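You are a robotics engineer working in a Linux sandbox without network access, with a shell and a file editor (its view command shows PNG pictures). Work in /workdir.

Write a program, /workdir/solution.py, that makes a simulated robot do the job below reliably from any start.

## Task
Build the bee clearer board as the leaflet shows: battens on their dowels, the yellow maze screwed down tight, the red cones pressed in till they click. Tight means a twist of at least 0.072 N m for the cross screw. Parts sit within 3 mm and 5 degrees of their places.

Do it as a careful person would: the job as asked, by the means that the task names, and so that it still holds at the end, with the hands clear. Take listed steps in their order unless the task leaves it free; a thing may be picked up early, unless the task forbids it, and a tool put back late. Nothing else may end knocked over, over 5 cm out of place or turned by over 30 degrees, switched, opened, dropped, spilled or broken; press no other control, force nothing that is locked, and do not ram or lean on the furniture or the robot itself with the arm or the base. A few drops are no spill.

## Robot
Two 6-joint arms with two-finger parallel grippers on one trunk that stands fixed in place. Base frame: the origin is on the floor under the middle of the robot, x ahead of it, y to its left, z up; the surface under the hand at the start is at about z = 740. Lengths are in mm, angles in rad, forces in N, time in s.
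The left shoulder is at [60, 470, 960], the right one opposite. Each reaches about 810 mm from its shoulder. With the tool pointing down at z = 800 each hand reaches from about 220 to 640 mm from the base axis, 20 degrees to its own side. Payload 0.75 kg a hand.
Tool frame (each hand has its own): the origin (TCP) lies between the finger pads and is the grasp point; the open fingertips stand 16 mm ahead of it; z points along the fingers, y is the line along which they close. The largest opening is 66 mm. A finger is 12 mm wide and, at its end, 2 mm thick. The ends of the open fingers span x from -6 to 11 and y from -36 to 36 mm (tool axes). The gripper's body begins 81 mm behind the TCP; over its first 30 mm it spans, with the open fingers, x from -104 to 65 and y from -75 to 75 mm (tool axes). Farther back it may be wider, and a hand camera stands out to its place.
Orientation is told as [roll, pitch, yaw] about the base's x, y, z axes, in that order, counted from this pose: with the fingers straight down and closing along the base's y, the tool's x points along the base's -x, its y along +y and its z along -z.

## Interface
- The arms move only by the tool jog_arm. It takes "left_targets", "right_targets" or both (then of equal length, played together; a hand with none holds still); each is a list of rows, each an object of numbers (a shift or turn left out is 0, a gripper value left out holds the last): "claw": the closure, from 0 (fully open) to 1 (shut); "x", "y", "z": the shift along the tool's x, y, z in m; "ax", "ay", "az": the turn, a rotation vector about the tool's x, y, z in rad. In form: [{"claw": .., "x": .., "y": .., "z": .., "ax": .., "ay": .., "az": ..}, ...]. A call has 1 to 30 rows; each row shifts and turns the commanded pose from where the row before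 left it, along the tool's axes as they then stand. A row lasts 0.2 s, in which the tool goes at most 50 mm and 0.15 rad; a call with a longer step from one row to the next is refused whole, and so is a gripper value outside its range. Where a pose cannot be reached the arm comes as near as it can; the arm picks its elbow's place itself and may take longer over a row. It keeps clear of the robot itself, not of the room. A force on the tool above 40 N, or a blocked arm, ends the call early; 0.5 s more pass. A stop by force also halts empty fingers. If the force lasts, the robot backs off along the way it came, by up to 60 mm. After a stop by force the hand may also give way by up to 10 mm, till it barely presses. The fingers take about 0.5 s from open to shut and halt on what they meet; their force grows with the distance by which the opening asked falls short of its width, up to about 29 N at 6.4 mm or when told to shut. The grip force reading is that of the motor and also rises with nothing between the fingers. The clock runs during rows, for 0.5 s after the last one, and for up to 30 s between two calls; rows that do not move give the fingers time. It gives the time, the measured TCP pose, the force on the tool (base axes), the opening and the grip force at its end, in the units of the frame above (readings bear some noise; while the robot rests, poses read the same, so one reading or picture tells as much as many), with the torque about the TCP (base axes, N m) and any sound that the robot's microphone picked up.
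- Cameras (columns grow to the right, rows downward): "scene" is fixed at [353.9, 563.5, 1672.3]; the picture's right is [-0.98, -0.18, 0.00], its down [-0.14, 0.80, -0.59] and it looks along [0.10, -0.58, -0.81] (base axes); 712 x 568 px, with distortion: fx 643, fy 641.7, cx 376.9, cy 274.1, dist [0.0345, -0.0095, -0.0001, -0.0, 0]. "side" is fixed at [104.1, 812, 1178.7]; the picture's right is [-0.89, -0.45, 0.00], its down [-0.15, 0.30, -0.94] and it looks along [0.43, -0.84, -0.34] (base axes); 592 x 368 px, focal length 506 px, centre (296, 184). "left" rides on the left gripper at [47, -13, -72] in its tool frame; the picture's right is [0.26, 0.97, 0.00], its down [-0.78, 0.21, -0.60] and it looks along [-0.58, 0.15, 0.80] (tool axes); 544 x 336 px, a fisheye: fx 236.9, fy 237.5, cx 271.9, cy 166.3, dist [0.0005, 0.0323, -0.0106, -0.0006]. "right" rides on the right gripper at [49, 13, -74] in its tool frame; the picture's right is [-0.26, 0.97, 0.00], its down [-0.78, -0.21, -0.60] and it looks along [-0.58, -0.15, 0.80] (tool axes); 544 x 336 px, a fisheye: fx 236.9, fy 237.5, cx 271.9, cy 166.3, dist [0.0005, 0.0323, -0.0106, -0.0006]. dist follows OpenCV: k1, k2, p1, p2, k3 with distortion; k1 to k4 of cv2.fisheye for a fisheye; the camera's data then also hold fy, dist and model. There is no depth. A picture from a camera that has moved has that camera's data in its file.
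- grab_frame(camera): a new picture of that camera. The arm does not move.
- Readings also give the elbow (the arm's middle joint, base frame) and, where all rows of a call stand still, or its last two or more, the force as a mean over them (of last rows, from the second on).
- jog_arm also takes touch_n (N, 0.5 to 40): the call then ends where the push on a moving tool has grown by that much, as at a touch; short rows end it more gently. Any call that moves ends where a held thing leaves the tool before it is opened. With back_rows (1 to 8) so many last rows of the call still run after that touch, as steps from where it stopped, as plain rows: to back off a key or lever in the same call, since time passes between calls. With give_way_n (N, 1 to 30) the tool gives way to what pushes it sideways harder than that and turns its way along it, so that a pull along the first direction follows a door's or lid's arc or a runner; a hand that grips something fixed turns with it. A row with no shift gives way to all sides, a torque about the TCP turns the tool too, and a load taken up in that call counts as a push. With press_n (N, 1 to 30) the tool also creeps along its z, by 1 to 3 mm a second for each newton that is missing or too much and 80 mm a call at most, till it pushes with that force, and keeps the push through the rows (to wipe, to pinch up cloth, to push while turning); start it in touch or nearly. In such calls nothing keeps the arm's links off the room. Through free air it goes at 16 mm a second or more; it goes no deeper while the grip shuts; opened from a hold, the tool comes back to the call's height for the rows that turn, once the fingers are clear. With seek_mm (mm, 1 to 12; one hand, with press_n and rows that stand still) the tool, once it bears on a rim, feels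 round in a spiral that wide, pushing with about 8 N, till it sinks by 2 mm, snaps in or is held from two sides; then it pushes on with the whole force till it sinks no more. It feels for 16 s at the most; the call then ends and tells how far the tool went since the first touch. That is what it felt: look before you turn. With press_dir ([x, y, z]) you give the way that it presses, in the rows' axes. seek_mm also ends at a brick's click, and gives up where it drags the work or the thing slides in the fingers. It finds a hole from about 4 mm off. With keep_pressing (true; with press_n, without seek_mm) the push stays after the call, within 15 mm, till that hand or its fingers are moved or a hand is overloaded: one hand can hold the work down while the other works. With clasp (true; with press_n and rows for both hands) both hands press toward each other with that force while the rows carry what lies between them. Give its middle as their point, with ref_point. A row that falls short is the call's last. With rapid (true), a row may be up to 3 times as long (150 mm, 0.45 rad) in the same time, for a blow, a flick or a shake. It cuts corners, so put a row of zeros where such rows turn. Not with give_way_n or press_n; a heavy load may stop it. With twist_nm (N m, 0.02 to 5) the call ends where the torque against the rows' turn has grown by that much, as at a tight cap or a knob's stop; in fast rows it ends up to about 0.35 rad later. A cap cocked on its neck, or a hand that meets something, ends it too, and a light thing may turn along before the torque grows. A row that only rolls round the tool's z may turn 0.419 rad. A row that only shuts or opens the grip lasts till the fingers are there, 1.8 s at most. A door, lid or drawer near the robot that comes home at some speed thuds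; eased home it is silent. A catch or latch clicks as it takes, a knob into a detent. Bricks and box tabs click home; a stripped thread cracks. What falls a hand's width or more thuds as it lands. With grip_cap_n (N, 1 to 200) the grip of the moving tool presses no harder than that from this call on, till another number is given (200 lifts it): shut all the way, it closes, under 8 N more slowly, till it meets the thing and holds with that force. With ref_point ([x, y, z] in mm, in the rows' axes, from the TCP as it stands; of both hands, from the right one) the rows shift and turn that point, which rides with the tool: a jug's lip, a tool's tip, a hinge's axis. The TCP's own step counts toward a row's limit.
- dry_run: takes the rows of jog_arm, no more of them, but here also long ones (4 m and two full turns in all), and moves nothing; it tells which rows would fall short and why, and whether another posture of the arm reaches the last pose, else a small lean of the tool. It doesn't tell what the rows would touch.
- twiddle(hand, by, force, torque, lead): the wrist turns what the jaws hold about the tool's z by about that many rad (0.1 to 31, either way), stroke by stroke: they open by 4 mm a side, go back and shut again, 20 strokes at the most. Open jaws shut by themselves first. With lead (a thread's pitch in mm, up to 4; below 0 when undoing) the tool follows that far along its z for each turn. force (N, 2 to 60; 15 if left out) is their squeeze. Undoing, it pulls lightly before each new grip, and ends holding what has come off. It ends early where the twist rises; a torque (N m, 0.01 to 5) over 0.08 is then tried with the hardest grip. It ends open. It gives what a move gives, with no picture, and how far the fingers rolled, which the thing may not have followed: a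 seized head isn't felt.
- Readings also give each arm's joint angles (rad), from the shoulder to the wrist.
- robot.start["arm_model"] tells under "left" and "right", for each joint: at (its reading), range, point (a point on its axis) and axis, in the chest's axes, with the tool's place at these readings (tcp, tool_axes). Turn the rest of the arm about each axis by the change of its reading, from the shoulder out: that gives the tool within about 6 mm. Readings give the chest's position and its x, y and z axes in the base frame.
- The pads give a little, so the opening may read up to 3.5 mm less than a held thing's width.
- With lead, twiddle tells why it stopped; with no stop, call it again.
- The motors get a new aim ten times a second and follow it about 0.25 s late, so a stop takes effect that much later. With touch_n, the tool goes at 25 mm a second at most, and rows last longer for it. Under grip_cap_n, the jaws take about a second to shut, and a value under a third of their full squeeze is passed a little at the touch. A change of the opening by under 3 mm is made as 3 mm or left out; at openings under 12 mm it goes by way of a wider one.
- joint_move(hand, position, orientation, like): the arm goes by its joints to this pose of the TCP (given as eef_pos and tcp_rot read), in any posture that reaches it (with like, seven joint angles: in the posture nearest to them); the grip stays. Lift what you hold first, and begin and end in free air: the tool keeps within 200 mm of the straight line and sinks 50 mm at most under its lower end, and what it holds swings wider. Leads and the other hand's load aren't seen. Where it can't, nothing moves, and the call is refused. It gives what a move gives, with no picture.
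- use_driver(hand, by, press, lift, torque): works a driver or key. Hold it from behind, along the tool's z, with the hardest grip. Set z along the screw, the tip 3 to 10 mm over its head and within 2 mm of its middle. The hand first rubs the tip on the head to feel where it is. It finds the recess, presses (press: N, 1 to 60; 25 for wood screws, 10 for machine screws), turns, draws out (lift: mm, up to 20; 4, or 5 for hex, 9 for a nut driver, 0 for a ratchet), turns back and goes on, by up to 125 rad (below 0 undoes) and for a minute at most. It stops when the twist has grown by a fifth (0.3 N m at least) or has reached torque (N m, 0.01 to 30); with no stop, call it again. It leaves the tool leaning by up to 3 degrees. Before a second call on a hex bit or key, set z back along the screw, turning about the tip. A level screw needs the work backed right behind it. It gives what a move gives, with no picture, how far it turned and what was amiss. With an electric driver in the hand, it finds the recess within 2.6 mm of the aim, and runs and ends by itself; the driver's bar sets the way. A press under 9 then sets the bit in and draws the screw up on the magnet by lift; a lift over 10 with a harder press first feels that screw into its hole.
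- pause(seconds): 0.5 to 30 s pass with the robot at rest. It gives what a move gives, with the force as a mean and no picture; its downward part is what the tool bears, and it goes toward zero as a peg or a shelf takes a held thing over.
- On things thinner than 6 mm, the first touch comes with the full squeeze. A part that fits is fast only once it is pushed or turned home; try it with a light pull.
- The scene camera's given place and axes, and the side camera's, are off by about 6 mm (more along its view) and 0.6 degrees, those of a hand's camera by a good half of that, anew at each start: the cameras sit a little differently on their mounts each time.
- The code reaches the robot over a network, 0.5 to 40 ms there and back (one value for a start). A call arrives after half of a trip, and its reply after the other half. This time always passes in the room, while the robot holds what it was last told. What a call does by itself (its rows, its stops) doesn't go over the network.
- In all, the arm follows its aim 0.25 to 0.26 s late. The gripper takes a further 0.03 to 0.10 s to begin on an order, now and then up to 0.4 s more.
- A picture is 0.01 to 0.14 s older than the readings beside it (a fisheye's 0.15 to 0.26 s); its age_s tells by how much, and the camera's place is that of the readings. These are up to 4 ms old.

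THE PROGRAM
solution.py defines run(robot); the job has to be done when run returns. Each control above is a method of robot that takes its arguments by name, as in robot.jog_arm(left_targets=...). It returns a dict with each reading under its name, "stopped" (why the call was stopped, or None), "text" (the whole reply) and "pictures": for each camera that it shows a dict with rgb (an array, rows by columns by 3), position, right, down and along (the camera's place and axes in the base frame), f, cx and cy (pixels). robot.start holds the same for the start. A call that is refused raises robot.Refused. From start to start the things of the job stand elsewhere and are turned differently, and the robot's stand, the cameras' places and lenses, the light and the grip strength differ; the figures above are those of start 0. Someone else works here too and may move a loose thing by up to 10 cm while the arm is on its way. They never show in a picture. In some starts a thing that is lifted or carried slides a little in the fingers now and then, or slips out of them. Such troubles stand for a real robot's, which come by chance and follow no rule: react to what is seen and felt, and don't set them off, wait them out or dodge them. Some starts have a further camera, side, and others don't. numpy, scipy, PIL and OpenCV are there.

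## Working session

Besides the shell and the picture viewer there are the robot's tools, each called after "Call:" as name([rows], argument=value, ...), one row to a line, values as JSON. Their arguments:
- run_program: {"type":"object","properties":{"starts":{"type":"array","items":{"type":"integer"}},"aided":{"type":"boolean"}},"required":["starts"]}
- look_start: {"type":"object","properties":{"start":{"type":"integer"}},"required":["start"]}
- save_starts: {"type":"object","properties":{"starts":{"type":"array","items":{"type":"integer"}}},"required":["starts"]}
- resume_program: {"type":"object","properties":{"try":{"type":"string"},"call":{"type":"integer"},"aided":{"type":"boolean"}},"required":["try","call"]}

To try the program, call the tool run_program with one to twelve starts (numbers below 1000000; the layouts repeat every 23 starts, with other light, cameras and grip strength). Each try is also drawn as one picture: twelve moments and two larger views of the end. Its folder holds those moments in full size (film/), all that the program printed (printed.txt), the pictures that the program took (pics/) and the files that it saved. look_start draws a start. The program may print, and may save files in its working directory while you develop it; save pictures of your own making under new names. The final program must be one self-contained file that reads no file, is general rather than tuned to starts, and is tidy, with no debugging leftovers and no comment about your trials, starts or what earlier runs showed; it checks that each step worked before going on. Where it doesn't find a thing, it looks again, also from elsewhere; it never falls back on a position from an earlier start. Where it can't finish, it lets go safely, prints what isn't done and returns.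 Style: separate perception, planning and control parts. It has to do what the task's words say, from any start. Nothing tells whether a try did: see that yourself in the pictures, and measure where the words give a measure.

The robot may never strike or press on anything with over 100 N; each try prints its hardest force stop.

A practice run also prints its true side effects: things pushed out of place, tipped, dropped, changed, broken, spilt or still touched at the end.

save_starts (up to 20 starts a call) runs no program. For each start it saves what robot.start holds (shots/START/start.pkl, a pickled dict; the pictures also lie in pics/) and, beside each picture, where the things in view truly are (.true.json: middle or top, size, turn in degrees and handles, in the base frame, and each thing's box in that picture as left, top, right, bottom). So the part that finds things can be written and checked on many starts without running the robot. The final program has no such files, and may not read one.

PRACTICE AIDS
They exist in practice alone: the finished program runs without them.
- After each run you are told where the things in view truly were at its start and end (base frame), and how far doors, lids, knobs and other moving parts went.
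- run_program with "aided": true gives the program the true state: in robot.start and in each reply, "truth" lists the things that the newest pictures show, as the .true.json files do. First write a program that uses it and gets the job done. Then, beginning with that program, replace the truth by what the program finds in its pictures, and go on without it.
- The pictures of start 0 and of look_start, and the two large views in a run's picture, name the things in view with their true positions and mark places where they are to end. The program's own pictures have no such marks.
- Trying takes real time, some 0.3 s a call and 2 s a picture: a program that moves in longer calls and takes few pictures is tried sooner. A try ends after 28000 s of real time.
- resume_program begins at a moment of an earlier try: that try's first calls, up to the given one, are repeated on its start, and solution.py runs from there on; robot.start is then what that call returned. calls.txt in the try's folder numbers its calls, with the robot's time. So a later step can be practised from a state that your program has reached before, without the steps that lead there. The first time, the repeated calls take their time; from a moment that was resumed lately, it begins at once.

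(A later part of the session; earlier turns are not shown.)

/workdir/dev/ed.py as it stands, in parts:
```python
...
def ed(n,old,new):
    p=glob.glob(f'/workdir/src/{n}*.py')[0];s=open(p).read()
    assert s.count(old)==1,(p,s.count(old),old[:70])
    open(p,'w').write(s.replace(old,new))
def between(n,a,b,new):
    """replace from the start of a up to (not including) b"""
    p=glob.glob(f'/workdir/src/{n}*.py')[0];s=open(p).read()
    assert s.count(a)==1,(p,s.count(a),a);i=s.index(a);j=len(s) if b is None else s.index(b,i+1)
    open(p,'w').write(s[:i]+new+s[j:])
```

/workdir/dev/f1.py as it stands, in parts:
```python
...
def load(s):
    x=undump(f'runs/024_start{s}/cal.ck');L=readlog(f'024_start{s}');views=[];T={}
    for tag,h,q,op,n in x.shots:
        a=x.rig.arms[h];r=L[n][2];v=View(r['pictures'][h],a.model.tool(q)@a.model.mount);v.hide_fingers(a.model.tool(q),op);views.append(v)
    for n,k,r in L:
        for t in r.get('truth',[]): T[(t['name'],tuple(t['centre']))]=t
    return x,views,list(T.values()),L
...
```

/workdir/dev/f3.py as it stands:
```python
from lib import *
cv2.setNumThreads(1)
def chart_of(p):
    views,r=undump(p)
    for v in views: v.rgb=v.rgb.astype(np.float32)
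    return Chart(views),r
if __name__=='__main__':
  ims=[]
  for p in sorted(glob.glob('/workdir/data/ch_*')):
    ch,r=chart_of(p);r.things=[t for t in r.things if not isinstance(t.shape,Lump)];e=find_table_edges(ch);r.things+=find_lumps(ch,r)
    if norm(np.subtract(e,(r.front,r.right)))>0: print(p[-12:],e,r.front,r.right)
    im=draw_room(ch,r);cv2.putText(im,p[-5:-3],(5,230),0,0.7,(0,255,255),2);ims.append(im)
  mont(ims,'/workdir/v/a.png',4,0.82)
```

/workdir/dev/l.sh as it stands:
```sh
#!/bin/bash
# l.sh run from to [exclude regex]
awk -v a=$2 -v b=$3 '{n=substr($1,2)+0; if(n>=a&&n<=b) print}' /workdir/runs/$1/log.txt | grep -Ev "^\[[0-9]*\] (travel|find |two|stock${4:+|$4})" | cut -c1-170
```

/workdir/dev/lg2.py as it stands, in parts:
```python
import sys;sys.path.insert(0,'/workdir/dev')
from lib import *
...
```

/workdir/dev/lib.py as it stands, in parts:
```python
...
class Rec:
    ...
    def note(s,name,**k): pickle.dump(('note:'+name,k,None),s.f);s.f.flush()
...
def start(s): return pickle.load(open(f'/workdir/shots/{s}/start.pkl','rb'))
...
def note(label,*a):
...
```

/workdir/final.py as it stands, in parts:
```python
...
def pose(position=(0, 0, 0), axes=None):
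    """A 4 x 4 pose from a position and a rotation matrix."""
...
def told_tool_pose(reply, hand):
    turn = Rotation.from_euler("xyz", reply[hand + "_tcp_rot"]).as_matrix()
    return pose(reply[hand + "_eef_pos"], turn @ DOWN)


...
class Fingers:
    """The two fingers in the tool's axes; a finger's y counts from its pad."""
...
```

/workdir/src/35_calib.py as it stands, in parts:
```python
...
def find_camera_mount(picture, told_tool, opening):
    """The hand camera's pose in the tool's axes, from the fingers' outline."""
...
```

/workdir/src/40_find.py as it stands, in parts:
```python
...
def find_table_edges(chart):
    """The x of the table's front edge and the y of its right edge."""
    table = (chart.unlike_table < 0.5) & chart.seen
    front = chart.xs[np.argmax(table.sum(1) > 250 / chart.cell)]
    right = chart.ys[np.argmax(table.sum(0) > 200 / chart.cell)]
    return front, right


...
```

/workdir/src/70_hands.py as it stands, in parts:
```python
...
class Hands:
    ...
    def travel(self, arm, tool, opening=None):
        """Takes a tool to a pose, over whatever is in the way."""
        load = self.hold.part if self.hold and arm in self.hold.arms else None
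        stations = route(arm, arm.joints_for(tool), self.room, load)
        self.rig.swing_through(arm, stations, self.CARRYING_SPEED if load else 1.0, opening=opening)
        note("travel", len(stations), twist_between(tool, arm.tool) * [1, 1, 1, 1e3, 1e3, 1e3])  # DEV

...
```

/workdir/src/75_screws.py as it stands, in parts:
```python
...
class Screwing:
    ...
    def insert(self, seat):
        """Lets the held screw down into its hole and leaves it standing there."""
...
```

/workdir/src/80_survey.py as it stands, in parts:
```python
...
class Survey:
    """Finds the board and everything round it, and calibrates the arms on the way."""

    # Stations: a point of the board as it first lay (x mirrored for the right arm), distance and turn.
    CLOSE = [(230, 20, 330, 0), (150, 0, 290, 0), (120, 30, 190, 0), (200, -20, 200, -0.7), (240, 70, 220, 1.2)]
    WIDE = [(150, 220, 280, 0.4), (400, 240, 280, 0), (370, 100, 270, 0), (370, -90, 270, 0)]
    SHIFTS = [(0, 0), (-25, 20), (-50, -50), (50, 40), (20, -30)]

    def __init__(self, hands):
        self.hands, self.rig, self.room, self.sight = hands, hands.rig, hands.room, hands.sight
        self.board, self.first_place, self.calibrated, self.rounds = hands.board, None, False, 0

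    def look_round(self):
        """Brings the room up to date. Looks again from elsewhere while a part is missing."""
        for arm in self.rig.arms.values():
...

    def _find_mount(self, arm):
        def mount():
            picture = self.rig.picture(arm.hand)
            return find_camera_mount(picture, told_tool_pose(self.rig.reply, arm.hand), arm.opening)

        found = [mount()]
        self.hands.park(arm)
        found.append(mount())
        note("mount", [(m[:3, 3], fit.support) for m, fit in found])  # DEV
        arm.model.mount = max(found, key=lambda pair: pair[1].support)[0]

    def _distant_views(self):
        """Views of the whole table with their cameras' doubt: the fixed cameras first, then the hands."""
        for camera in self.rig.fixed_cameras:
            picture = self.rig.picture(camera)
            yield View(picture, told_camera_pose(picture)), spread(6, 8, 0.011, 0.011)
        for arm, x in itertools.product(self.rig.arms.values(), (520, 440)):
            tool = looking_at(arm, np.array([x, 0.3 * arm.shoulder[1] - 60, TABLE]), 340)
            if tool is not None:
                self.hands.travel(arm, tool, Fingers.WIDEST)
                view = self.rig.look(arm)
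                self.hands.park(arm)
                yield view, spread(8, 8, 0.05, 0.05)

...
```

```bash
cd /workdir; python - <<'E'
import pickle,numpy as np
L=[];R=[]
for s in range(40):
    st=pickle.load(open(f'shots/{s}/start.pkl','rb'));L.append(st['left_eef_pos']);R.append(st['right_eef_pos'])
print(np.min(L,0),np.max(L,0),np.min(R,0),np.max(R,0))
E
python - <<'E'
import sys;sys.path.insert(0,'/workdir/dev')
from ed import *
between('80','    def _find_mount(self, arm):','    def _distant_views(self):','''    def _find_mount(self, arm):
        """Finds how a hand's camera sits on it; the dark fingers show best against the table's middle."""
        found = []
        for x, y, z in self.OVER_THE_TABLE:
            self.hands.travel(arm, pose((x, y * np.sign(arm.shoulder[1]), z), DOWN), Fingers.WIDEST)
            picture = self.rig.picture(arm.hand)
            found.append(find_camera_mount(picture, told_tool_pose(self.rig.reply, arm.hand), arm.opening))
            if found[-1][1].support > 0.94:
                break
        note("mount", [(m[:3, 3], fit.support) for m, fit in found])  # DEV
        arm.model.mount = max(found, key=lambda pair: pair[1].support)[0]

''')
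ed('80','''    SHIFTS = [(0, 0)''','''    OVER_THE_TABLE = [(400, 200, 930), (440, 130, 890), (430, 270, 900)]
    SHIFTS = [(0, 0)''')
E
sed -n 1,60p src/80_survey.py; cat dev/ed.py; grep -n "def route" -A45 src/50_plan.py
```

```text
[273.6  -7.6 944.8] [ 352.4  109.9 1074.7] [ 309.  -442.3  976.9] [ 463.4 -171.2 1076.4]


# ======================================================================================
# Control: looking over the table
# ======================================================================================

Shot = collections.namedtuple("Shot", "view arm q shows_board")


class Survey:
    """Finds the board and everything round it, and calibrates the arms on the way."""

    # Stations: a point of the board as it first lay (x mirrored for the right arm), distance and turn.
    CLOSE = [(230, 20, 330, 0), (150, 0, 290, 0), (120, 30, 190, 0), (200, -20, 200, -0.7), (240, 70, 220, 1.2)]
    WIDE = [(150, 220, 280, 0.4), (400, 240, 280, 0), (370, 100, 270, 0), (370, -90, 270, 0)]
    OVER_THE_TABLE = [(400, 200, 930), (440, 130, 890), (430, 270, 900)]
    SHIFTS = [(0, 0), (-25, 20), (-50, -50), (50, 40), (20, -30)]

    def __init__(self, hands):
        self.hands, self.rig, self.room, self.sight = hands, hands.rig, hands.room, hands.sight
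        self.board, self.first_place, self.calibrated, self.rounds = hands.board, None, False, 0

    def look_round(self):
        """Brings the room up to date. Looks again from elsewhere while a part is missing."""
        for arm in self.rig.arms.values():
            if arm.model.mount is None:
                self._find_mount(arm)
            self.hands.park(arm)
        if not self.calibrated:
            self.sight.forget()
            self._find_board()
            self.first_place = self.board.frame
        for _ in range(2):
            shift, self.rounds = self.SHIFTS[self.rounds % len(self.SHIFTS)], self.rounds + 1
            shots = [shot for arm in self.rig.arms.values() for shot in self._shots(arm, shift)]
            for view, arm, q, _ in shots:
                view.camera = arm.model.tool(q) @ arm.model.mount
            chart = Chart([shot.view for shot in shots])
            if not self.calibrated:
                self.room.front, self.room.right = find_table_edges(chart)
                self.calibrated = True
            if self._take_stock(chart):
                break

    def _find_mount(self, arm):
        """Finds how a hand's camera sits on it; the dark fingers show best against the table's middle."""
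        found = []
        for x, y, z in self.OVER_THE_TABLE:
            self.hands.travel(arm, pose((x, y * np.sign(arm.shoulder[1]), z), DOWN), Fingers.WIDEST)
            picture = self.rig.picture(arm.hand)
            found.append(find_camera_mount(picture, told_tool_pose(self.rig.reply, arm.hand), arm.opening))
            if found[-1][1].support > 0.94:
                break
        note("mount", [(m[:3, 3], fit.support) for m, fit in found])  # DEV
        arm.model.mount = max(found, key=lambda pair: pair[1].support)[0]

    def _distant_views(self):
        """Views of the whole table with their cameras' doubt: the fixed cameras first, then the hands."""
        for camera in self.rig.fixed_cameras:
            picture = self.rig.picture(camera)
"""ed(file, old, new): exact, unique replacement in src"""
import glob
def ed(n,old,new):
    p=glob.glob(f'/workdir/src/{n}*.py')[0];s=open(p).read()
    assert s.count(old)==1,(p,s.count(old),old[:70])
    open(p,'w').write(s.replace(old,new))
def between(n,a,b,new):
    """replace from the start of a up to (not including) b"""
    p=glob.glob(f'/workdir/src/{n}*.py')[0];s=open(p).read()
    assert s.count(a)==1,(p,s.count(a),a);i=s.index(a);j=len(s) if b is None else s.index(b,i+1)
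    open(p,'w').write(s[:i]+new+s[j:])
134:def route(arm, goal, room, load):
135-    """Joint angles that lead to the goal, with the shoulder lifted on the way as far as is needed."""
136-    ignore = [] if load is None else [load]
137-
138-    def gap(q):
139-        tool = arm.model.tool(q)
140-        hand = room.hand_gap(tool, arm.opening, ignore)
141-        if load is None:
142-            return hand
143-        points = apply(tool @ load.local, outline_points(load.shape))
144-        return min(hand, room.gaps(points, ignore).min(), points[:, 2].min() - TABLE)
145-
146-    steps = 3 + int(np.abs(goal - arm.q) @ (600, 600, 500, 200, 200, 150) / 35)
147-    wanted = min(15, gap(arm.q) - 2, gap(goal) - 2) if steps < 6 else 15
148-    best = (-np.inf, None)
149-    for lift in (0, 0.03, 0.06, 0.1, 0.15, 0.22, 0.3):
150-        ends = np.array([arm.q, goal]) - lift * np.eye(6)[1]
151-        least = min(map(gap, np.linspace(*ends, steps)))
152-        best = max(best, (least - 20 * lift, lift))
153-        if least >= wanted:
154-            break
155-    return [goal] if best[1] == 0 else [*(np.array([arm.q, goal]) - best[1] * np.eye(6)[1]), goal]
156-
157-
158-# ======================================================================================
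159-# Planning: grips and moves
160-# ======================================================================================
161-
162-Grip = collections.namedtuple("Grip", "tool opening cost")        # the tool in the part's axes
163-Move = collections.namedtuple("Move", "cost grips target")        # grips by arm
164-
165-
166-def fingertips_at(point, axes):
167-    """The tool pose at which the fingertips' lowest corner is level with the point."""
168-    corner = 5.5 * abs(axes[2, 0]) * EZ
169-    return pose(point + corner - axes @ (Fingers.PAD_MIDDLE, 0, Fingers.TIP), axes)
170-
171-
172-def batten_grips(batten, insets=(44,)):
173-    """Grips across a batten, with the camera over the nearer end."""
174-    return [Grip(fingertips_at(rot_z(turn) @ (inset - batten.half, 0, 3.5), tool_axes(turn, deg(lean))),
175-                 opening, ((lean - 10) / 18) ** 2 + abs(inset - insets[0]) / 40 + (32 - opening) / 6)
176-            for turn in (0, np.pi) for lean in range(-30, 51, 10) for inset in insets
177-            for opening in (32, 26)]
178-
179-
```

```bash
cd /workdir; python - <<'E'
import sys;sys.path.insert(0,'/workdir/dev')
from ed import *
between('40','def find_table_edges(chart):','def easel_behind','''def find_table_edges(chart):
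    """The x of the table's front edge and the y of its right edge; the arms' base plates are grey like it."""
    def start_of_longest_run(flags):
        labels = ndimage.label(flags)[0]
        return np.argmax(labels == 1 + np.bincount(labels, minlength=2)[1:].argmax())

    plates = (chart.points[..., 0] < 260) & (np.abs(chart.points[..., 1]) > 330)
    table = (chart.unlike_table < 0.5) & chart.seen & ~plates
    return (chart.xs[start_of_longest_run(table.sum(1) > 200 / chart.cell)],
            chart.ys[start_of_longest_run(ndimage.binary_closing(table.sum(0) > 150 / chart.cell, iterations=3))])


''')
E
cat dev/charts.py; ls data | head -80
```

```text
"""charts.py RUN..: first survey's views and room -> data/ch_<run>.ck"""
from lib import *
cv2.setNumThreads(1)
def slim(views):
    for v in views: v.rgb=np.clip(v.rgb,0,255).astype(np.uint8)
    return views
for run in sys.argv[1:]:
    def catch(n,l,*a):
        if l=='stock':
            for t in a[1].things: pass
            dump((slim(a[0].views),a[1]),f'/workdir/data/ch_{run}.ck');raise Stop
    if run.isdigit():
        import f1
        x,views,T,L=f1.load(int(run));r=undump(f'/tmp/w/x{run}.ck').room;dump((slim(views),r),f'/workdir/data/ch_024_start{run}.ck')
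    else: replay(run,0,catch)
054_start47.ck
054_start49.ck
054_start51.ck
054_start53.ck
054_start58.ck
054_start65.ck
ch_024_start1.ck
ch_024_start10.ck
ch_024_start12.ck
ch_024_start16.ck
ch_024_start19.ck
ch_024_start21.ck
ch_024_start22.ck
ch_024_start25.ck
ch_024_start3.ck
ch_024_start4.ck
ch_024_start5.ck
ch_024_start7.ck
ch_054_start47.ck
ch_054_start49.ck
ch_054_start51.ck
ch_054_start53.ck
ch_054_start58.ck
ch_054_start65.ck
ch_055_start48.ck
ch_055_start52.ck
ch_055_start54.ck
ch_055_start55.ck
ch_055_start56.ck
ch_055_start62.ck
ch_066_start127.ck
held_061_start86.pk
held_061_start87.pk
lag_063_start71.pk
lag_063_start76.pk
lag_063_start81.pk
lag_063_start88.pk
tc.pk
```

```bash
cd /workdir; time python dev/f3.py; dev/l.sh 066_start128 728 950 | cut -c1-220 | head -150
```

```text
24_start1.ck (np.float64(251.0), np.float64(20.0)) 251.0 -661.0
4_start19.ck (np.float64(293.0), np.float64(-610.0)) 296.0 -610.0
4_start21.ck (np.float64(350.0), np.float64(-289.0)) 350.0 -559.0
24_start7.ck (np.float64(320.0), np.float64(-610.0)) 299.0 -610.0
4_start47.ck (np.float64(254.0), np.float64(-241.0)) 254.0 -658.0
4_start58.ck (np.float64(293.0), np.float64(-613.0)) 296.0 -613.0
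4_start65.ck (np.float64(293.0), np.float64(-301.0)) 296.0 -610.0
_start127.ck (np.float64(290.0), np.float64(-619.0)) 203.0 -619.0
[728] CK t=1234 cpu=102 wall=2264
[728] WORK cone 1 (690.0 295.8 756.3)
[728] shift cone left 24.61 (603.8 316.3 757.0) 106.50
[731] cone #172 1.00 84 w0.98 (-0.5 -0.9 2.3 -2.2 -1.0 18.2)
[736] reached (0.1 1.0 -0.8 -10.3 6.7 1.6)
[737] shut 27.50 17.20
[740] cone #173 1.00 76 w0.99 (1.1 1.6 -0.1 -6.5 4.2 -2.0)
[742] put (1.8 0.3 1.2 1.5 -9.4 5.2)
[744] CK t=1265 cpu=106 wall=2308
[744] WORK cone 1 (603.8 316.3 757.0)
[744] shift cone left 0.89 (599.9 327.5 749.4) 16.00
[747] cone #174 0.86 73 w0.49 (4.7 -2.5 0.1 -13.9 10.1 -77.2)
[752] reached (-0.4 0.1 -0.4 6.6 -3.7 1.1)
[753] shut 27.50 17.90
[757] cone #175 1.00 66 w0.98 (-0.3 -0.9 1.2 -17.3 -24.8 0.2)
[759] put (0.2 0.4 1.0 2.1 0.2 2.9)
[761] CK t=1302 cpu=108 wall=2361
[761] WORK cone 1 (599.0 326.0 746.2)
[761] fit left 0.05 0.00
[763] cone #176 0.99 84 w0.96 (0.6 -0.1 0.4 -4.4 3.4 -0.3)
[769] reached (1.2 -0.7 2.1 -0.1 -1.6 2.2)
[770] shut 34.70 17.70
[773] cone #177 0.94 82 w0.77 (-0.0 0.2 3.0 -16.6 19.1 -0.1)
[773] board #178 0.98 295 w0.97 (0.2 0.7 -0.2 0.7 1.3 6.1)
[775] cone #179 1.00 86 w0.98 (-0.1 0.1 0.3 -5.4 -3.2 -0.2)
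[775] board #180 0.98 272 w0.98 (-0.4 -0.2 0.1 -0.5 -0.2 -0.7)
[779] peck (0.1 0.2 0.0) (0.2 0.8 -2.2)
[780] down (0.9 -0.1 2.5) (-3.0 2.4 5.9)
[781] press 12 (368.3 57.9 766.0) (1.7 -2.1 13.6) False
[782] press 17 (368.3 58.0 766.0) (0.5 0.1 18.8) False
[783] press 22 (368.4 58.1 766.0) (0.2 -0.9 20.0) False
[784] press 26 (368.5 58.1 765.9) (-1.0 1.3 24.0) False
[785] press 30 (368.5 58.2 765.8) (2.7 -2.2 31.5) False
[786] press 34 (368.6 58.1 765.9) (2.5 -3.8 33.2) False
[787] press 38 (368.7 58.3 765.8) (4.3 -4.8 36.1) False
[791] cone #181 0.91 77 w0.76 (0.0 -0.0 0.8 -14.8 -5.9 -0.3)
[791] board #182 0.96 273 w0.95 (-0.2 -0.1 0.4 -0.4 -0.4 -1.4)
[798] peck (-0.8 1.8 0.0) (-0.6 1.8 -0.5)
[799] down (0.9 -0.1 2.1) (0.3 -1.1 11.4)
[800] press 12 (368.3 57.4 766.0) (-1.0 1.6 15.1) False
[801] press 17 (368.4 57.6 765.9) (-1.5 3.2 19.4) False
[802] press 22 (368.4 57.6 765.9) (-2.1 3.6 24.1) False
[803] press 26 (368.6 57.6 765.8) (2.0 -0.9 29.8) False
[804] press 30 (368.6 57.7 765.8) (1.3 -1.4 32.6) False
[805] press 34 (368.7 57.6 765.9) (4.1 -3.7 37.0) False
[806] press 38 (368.4 57.7 765.8) (3.3 -3.4 36.6) False
[810] cone #183 1.00 88 w0.98 (-0.0 0.0 0.3 -25.6 -9.1 -0.5)
[810] board #184 0.97 266 w0.97 (0.4 0.6 -0.1 1.2 -0.4 0.6)
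[817] peck (-0.7 0.5 0.0) (0.3 0.2 -3.2)
[818] down (0.8 -0.6 2.5) (-1.5 2.7 11.0)
[819] press 12 (368.9 57.1 766.0) (-2.2 4.8 17.7) False
[820] press 17 (369.0 57.1 765.9) (-3.4 5.3 23.5) False
[821] press 22 (369.0 57.3 765.8) (2.2 0.1 25.8) False
[822] press 26 (369.2 57.2 765.8) (1.8 0.0 32.2) False
[823] press 30 (369.2 57.2 765.9) (2.4 0.7 33.1) False
[824] press 34 (369.2 57.5 765.7) (3.1 -2.0 38.2) False
[829] cone #185 1.00 82 w0.98 (-0.0 0.1 -0.1 -57.2 -17.1 -0.9)
[829] board #186 0.97 255 w0.96 (0.2 -0.2 0.1 -0.7 -0.3 0.4)
[836] peck (0.8 -1.0 0.0) (0.2 -0.1 -2.1)
[837] down (0.5 -0.1 2.8) (0.6 -0.4 11.9)
[838] press 12 (368.9 56.4 766.0) (-0.2 -0.7 17.6) False
[839] press 17 (368.9 56.4 765.9) (-2.5 4.0 20.5) False
[840] press 22 (369.0 56.5 766.0) (1.7 -0.4 27.3) False
[841] press 26 (369.2 56.8 765.8) (2.2 -0.4 31.8) False
[842] press 30 (369.3 56.6 765.8) (2.6 -2.4 33.3) False
[843] press 34 (369.1 56.7 765.8) (3.0 -0.8 36.3) False
[844] press 38 (369.2 56.8 765.8) (2.0 1.0 37.8) False
[848] cone #187 1.00 83 w0.98 (-0.2 0.3 1.0 -100.9 -24.7 -1.2)
[848] board #188 0.98 251 w0.98 (-0.1 0.6 -0.4 0.8 -0.5 1.9)
[851] peck (0.2 0.3 0.0) (0.7 0.4 -1.0)
[852] down (0.5 -0.4 4.9) (-0.5 -0.1 12.3)
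[853] press 12 (369.2 54.9 766.1) (0.7 0.0 17.1) False
[854] press 17 (369.3 54.9 766.0) (-2.9 4.8 22.6) False
[855] press 22 (369.4 55.1 766.0) (2.3 -0.8 28.2) False
[856] press 26 (369.4 55.1 765.9) (-1.0 3.1 30.0) False
[857] press 30 (369.4 55.3 765.8) (0.5 2.3 31.9) False
[858] press 34 (369.4 55.3 765.8) (-2.7 6.6 36.1) False
[863] cone #189 1.00 83 w0.98 (0.0 -0.0 0.2 -5.1 -0.6 -0.0)
[863] board #190 0.97 221 w0.96 (-0.1 -0.1 0.7 -2.8 -0.4 -1.1)
[865] peck (-0.1 0.2 0.0) (0.0 0.7 -1.4)
[866] down (1.0 0.3 4.9) (2.6 -2.0 11.6)
[867] press 12 (369.5 55.9 766.1) (1.9 -1.8 16.1) False
[868] press 17 (369.6 55.9 766.0) (1.2 0.0 20.6) False
[869] press 22 (369.6 55.9 766.0) (1.2 0.8 24.0) False
[870] press 26 (369.7 56.0 765.8) (4.3 -2.5 30.0) False
[871] press 30 (369.7 56.1 765.9) (-0.2 2.2 30.6) False
[872] press 34 (369.7 56.1 765.7) (0.4 1.6 35.8) False
[873] press 38 (370.0 56.2 765.8) (-1.8 4.3 39.7) False
[877] cone #191 1.00 84 w0.98 (0.0 -0.0 0.1 -4.7 -3.5 -0.3)
[877] board #192 0.98 226 w0.97 (0.1 0.8 -0.1 -1.1 0.0 0.0)
[882] peck (0.2 -0.3 0.0) (0.5 -1.3 -0.7)
[883] down (0.4 -0.3 5.3) (1.4 -2.7 12.4)
[886] cone #193 1.00 85 w0.98 (0.0 0.0 -0.1 21.2 9.5 0.8)
[886] board #194 0.97 220 w0.96 (0.2 -0.9 0.4 -2.0 -0.7 -0.4)
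[888] peck (-0.3 0.4 0.0) (-0.2 1.0 -0.6)
[889] down (0.1 -0.3 4.8) (1.3 -3.0 6.4)
[890] press 12 (369.0 55.6 766.2) (2.3 -2.2 14.9) False
[891] press 17 (369.1 55.6 766.2) (1.1 0.0 19.5) False
[892] press 22 (369.1 55.5 766.2) (0.7 1.1 22.9) False
[893] press 26 (369.2 55.7 765.9) (-1.4 4.9 26.9) False
[894] press 30 (369.2 55.7 766.0) (-1.7 3.3 31.3) False
[895] press 34 (369.4 55.8 765.9) (4.5 -3.2 37.0) False
[896] press 38 (369.4 55.9 766.0) (2.2 1.5 38.2) False
[900] cone #195 1.00 85 w0.98 (0.0 0.0 0.0 -0.7 -1.0 -0.1)
[900] board #196 0.99 228 w0.98 (-1.4 1.1 -1.5 1.3 1.9 -1.1)
[907] peck (0.8 -1.5 0.0) (0.4 -1.0 -0.1)
[908] down (1.7 -0.5 5.8) (2.7 -1.5 12.9)
[911] cone #197 1.00 85 w0.98 (-0.0 -0.0 -0.0 -4.9 -1.5 -0.1)
[911] board #198 0.98 220 w0.97 (1.9 -0.3 0.6 -1.5 -0.8 2.6)
[915] peck (-0.1 -0.2 0.0) (0.4 -1.3 -0.5)
[916] down (-0.4 -0.6 4.7) (-3.3 2.6 7.8)
[917] press 12 (368.7 56.0 766.3) (2.7 -3.6 14.3) False
[918] press 17 (368.8 56.1 766.4) (3.0 -3.4 18.3) False
[919] press 22 (368.9 56.2 766.2) (-0.1 3.3 21.5) False
[920] press 26 (368.8 56.3 766.1) (-0.7 2.5 26.2) False
[921] press 30 (369.0 56.2 766.0) (-2.1 6.3 29.8) False
[922] press 34 (368.9 56.5 766.2) (1.6 0.9 33.2) False
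[923] press 38 (369.2 56.4 766.0) (3.2 -1.3 38.3) False
[927] cone #199 1.00 85 w0.98 (0.0 -0.0 -0.0 -0.3 -0.9 -0.1)
[927] board #200 0.96 227 w0.95 (-0.4 -0.5 0.7 -1.7 -1.5 0.2)
[930] peck (-0.1 -0.4 0.0) (-0.4 1.1 -1.7)
[931] down (0.2 -0.4 4.7) (3.0 -5.1 2.7)
[932] press 12 (368.9 55.9 766.2) (-0.5 0.8 13.9) False
[933] press 17 (369.0 55.9 766.2) (-0.7 1.9 19.4) False
[934] press 22 (369.0 56.0 766.0) (3.5 -3.6 24.6) False
[935] press 26 (369.0 56.1 766.2) (1.2 0.4 27.4) False
[936] press 30 (369.2 56.2 766.0) (-1.1 2.5 29.3) False
[937] press 34 (369.2 56.2 766.0) (3.6 -2.6 33.3) False
[938] press 38 (369.4 56.3 766.0) (1.9 0.3 37.7) False
[942] cone #201 1.00 84 w0.98 (-0.0 -0.0 0.1 -17.1 -7.4 -0.5)
[942] board #202 0.99 227 w0.98 (-0.5 0.2 0.4 -1.7 -0.3 -1.2)
[946] peck (-0.0 -0.0 0.0) (0.5 -0.5 -0.1)
[947] down (1.1 -0.0 5.1) (0.0 1.8 9.0)
[948] MISHAP the cone does not go onto its seat
real	0m45.117s
user	0m43.228s
sys	0m1.817s
```

```bash
cd /workdir; python - <<'E'
import sys;sys.path.insert(0,'/workdir/dev')
from ed import *
between('40','def find_table_edges(chart):','def easel_behind','''def find_table_edges(chart):
    """The x of the table's front edge and the y of its right edge; the arms' base plates are grey like it."""
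    plates = (chart.points[..., 0] < 262) & (np.abs(chart.points[..., 1]) > 330)
    table = (chart.unlike_table < 0.5) & chart.seen & ~plates
    front = chart.xs[np.argmax(table.sum(1) > 220 / chart.cell)]
    right = chart.ys[np.argmax(table.sum(0) > 200 / chart.cell)]
    return front, right


''')
E
python dev/f3.py; grep -n "class Cone" -A42 src/20_shapes.py; sed -n 179,235p src/50_plan.py; dev/l.sh 066_start128 948 1010 | cut -c1-200 | grep -v "find\|board #" | head -40
```

```text
4_start10.ck (np.float64(248.0), np.float64(-610.0)) 248.0 -613.0
4_start65.ck (np.float64(293.0), np.float64(-610.0)) 296.0 -610.0
_start127.ck (np.float64(290.0), np.float64(-619.0)) 203.0 -619.0
186:class Cone:
187-    """Origin in the middle of the flange's underside, z towards the tip."""
188-
189-    name = "cone"
190-    COLLAR, FLANGE, BAND, TIP, BAND_RADIUS = 6.2, 2.0, 13.3, 45.8, 14.7
191-    LYING_TILT, LYING_HEIGHT = deg(106.5), 17.0
192-    SECTIONS = [(-COLLAR, 12.4, 0, 12.4), (0, 17.9, FLANGE, 17.9), (FLANGE, BAND_RADIUS, BAND, 14.1),
193-                (BAND, 14.0, 30, 9.2), (30, 9.2, TIP, 4.7)]
194-    GRIPPED = (22, 38)
195-    blocks, holes = turned_blocks(SECTIONS), np.array([-COLLAR * EZ])
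196-
197-    def edges(self, eye):
198-        return turned_silhouette(self.SECTIONS, eye, RED)
199-
200-
201-class Screw:
202-    """Origin in the middle of the head's underside, z up."""
203-
204-    name = "screw"
205-    LENGTH, HEAD, HEAD_RADIUS, PITCH = 16.0, 4.0, 4.3, 0.8
206-    STANDING = 5.0                          # how proud its head stands when the thread first bears
207-    SECTIONS = [(-LENGTH, 1.8, 0.8 - LENGTH, 2.3), (0.8 - LENGTH, 2.3, 0, 2.3),
208-                (0, HEAD_RADIUS, 3.0, HEAD_RADIUS), (3.0, HEAD_RADIUS, HEAD, 3.5)]
209-    GRIPPED = (5.5, 10)
210-    blocks, holes = turned_blocks(SECTIONS[1:]), np.array([-LENGTH * EZ])
211-
212-    def __init__(self, head_tone):
213-        self.head_tone = head_tone
214-
215-    def edges(self, eye):
216-        edges = turned_silhouette(self.SECTIONS, eye, STEEL, 0.8)
217-        edges[edges[:, 0, 2] > -0.01, 3] = self.head_tone
218-        return edges
219-
220-
221-class ScrewBlock:
222-    """The block that the screws stand in. Origin in the middle of its underside."""
223-
224-    name = "screw block"
225-    HALF, HEIGHT = (42.0, 13.0), 12.0
226-    SCREWS = [np.array([x, 0, 20.0]) for x in (22.0, -22.0)]
227-    SCREW_BLOCKS = np.array([[at - (4, 4, 8), at + (4, 4, 4)] for at in SCREWS])
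228-    blocks = np.array([[(-42, -13, 0), (42, 13, HEIGHT)]])

def maze_grips():
    return [Grip(fingertips_at(np.array([x, 0, 2.5]), tool_axes(turn, deg(lean))), 65,
                 (lean / 18) ** 2 + abs(x) / 20)
            for turn in (0, np.pi) for lean in range(-30, 41, 10) for x in (0, -10, 10)]


def screw_grips():
    return [Grip(fingertips_at(-0.8 * EZ, tool_axes(turn, deg(lean))), 20, (lean / 18) ** 2)
            for turn in circle(24) for lean in range(0, 46, 4)]


def standing_cone_grips():
    """Grips from above that bring the fingertips down on the flange."""
    return [Grip(fingertips_at((Cone.FLANGE + 1.0) * EZ, tool_axes(turn, deg(lean))), 44, (lean / 8) ** 2)
            for turn in circle(24) for lean in range(0, 21, 4)]


def lying_cone_grip(turn, lean, roll=0.0, cost=0.0):
    """A grip on the band. With turn pi the camera is on the tip's side."""
    axes = rot_z(roll) @ rot_y(-Cone.LYING_TILT) @ tool_axes(turn, lean)
    return Grip(pose(Cone.BAND * EZ - axes @ Fingers.PAD, axes), 46, cost)


def carrying_cone_grips():
    return [lying_cone_grip(turn, deg(lean), deg(roll), (lean / 25) ** 2 + (roll / 12) ** 2)
            for turn in (0, np.pi) for lean in range(-40, 51, 10) for roll in range(-30, 31, 10)]


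def righting_cone_grips():
    """Grips from the tip's side, so that the cone can be swung upright."""
    return [lying_cone_grip(np.pi, deg(50)), lying_cone_grip(0, deg(-40), cost=1.0)]


def hooking(arm, frame, x, side, turn):
    """The easiest pose at which the shut fingers stand behind a side of a long part."""
    leans = deg(np.arange(10, 48, 2))
    points = apply(frame, np.array([(x, side * (22 + 12 * np.tan(lean)), 2.5) for lean in leans]))
    tools = np.array([fingertips_at(point, rot_z(heading_of(point - arm.shoulder)) @ rot_y(-lean) @ tool_axes(turn))
                      for point, lean in zip(points, leans)])
    return tools[np.argmin(strain(arm, tools) + 4 * leans)]


def teetering_cone(point, heading, tilt):
    """A cone on its collar's rim, from where it falls upright."""
    axes = rot_z(heading) @ rot_y(tilt)
    return pose(point + Cone.COLLAR * axes[:, 2] + 12.4 * np.sin(tilt) * EZ, axes)


def at_rest(shape, frame):
    """The pose that a part comes to rest in; a teetering cone falls upright."""
    if shape is not CONE or is_lying(frame):
        return frame
    rim = apply(frame, -Cone.COLLAR * EZ)
    return pose(rim + (Cone.COLLAR - 12.4 * np.sin(tilt_of(frame))) * EZ)


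[948] MISHAP the cone does not go onto its seat
[951] cone #203 0.99 83 w0.96 (-0.0 0.2 0.2 1.0 1.0 0.3)
[953] put (-0.5 -1.8 0.3 -5.1 2.1 2.5)
[958] CK t=1548 cpu=117 wall=3048
[985] CK t=1592 cpu=122 wall=3105
[985] WORK cone 1 (599.3 325.0 746.2)
[985] fit left 0.04 0.50
[987] cone #218 1.00 88 w0.98 (0.2 -0.5 0.9 -5.2 4.5 -0.2)
[990] reached (0.5 0.6 -0.8 -0.1 -0.8 -1.0)
[991] shut 27.50 17.30
[994] cone #219 0.98 74 w0.93 (-0.2 1.2 0.1 -19.8 -17.8 -0.3)
[996] cone #221 1.00 76 w0.98 (-0.1 0.2 -0.2 8.8 5.4 0.0)
[999] peck (-0.3 -0.2 0.0) (0.1 0.4 -0.6)
[1000] down (0.9 0.1 2.5) (-1.9 1.2 5.1)
[1001] press 12 (368.6 57.8 770.2) (-0.8 0.7 13.3) False
[1002] press 17 (368.5 58.0 769.9) (1.5 -3.5 16.3) False
[1003] HEARD heard: snap
[1003] press 22 (368.3 58.3 768.1) (2.7 -3.0 18.5) True
[1006] CK t=1628 cpu=125 wall=3166
[1008] short batten #224 0.73 51 w0.69 (0.0 0.0 0.2 -2.9 2.0 -1.3)
[1008] sits short batten (0.0 0.2)
```

```bash
cd /workdir; for r in runs/066_* runs/064_*; do echo "$(basename $r): $(grep -h ' press .*True' $r/log.txt | sed 's/.*press \([0-9]*\) ([-0-9.]* [-0-9.]* \([0-9.]*\)).*/\1@\2/' | tr '\n' ' ')"; done
```

```text
066_start117: 17@768.9 17@768.0 17@768.3 22@767.6 
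066_start118: 17@769.5 17@767.7 17@766.3 22@768.6 
066_start121: 17@770.2 17@771.3 22@770.3 17@769.6 
066_start122: 
066_start126: 17@769.1 17@770.0 22@769.1 17@768.6 
066_start127: 
066_start128: 26@767.6 17@768.9 22@768.3 22@768.1 
066_start129: 17@768.6 17@769.4 17@767.9 12@769.2 
066_start130: 17@768.6 17@768.4 17@769.6 22@768.7 
066_start132: 17@767.5 17@767.9 22@767.2 22@767.8 
064_start100: 17@768.9 17@768.1 17@767.9 12@767.7 
064_start101: 17@770.5 17@768.0 17@769.8 17@768.7 
064_start102: 17@767.8 17@768.9 17@768.6 17@768.2 
064_start108: 22@768.5 17@769.6 17@768.5 22@768.9 
064_start113: 17@768.1 17@767.3 17@768.3 17@767.2 
064_start92: 17@768.9 17@769.0 26@767.5 17@767.7 
064_start93: 17@767.7 17@769.2 17@769.1 17@769.8 
064_start96: 17@768.6 22@769.8 12@767.6 17@767.2 
064_start97: 17@770.1 17@769.5 17@769.3 22@768.8 
064_start98: 12@769.1 17@769.3 17@768.9 12@769.9 
```

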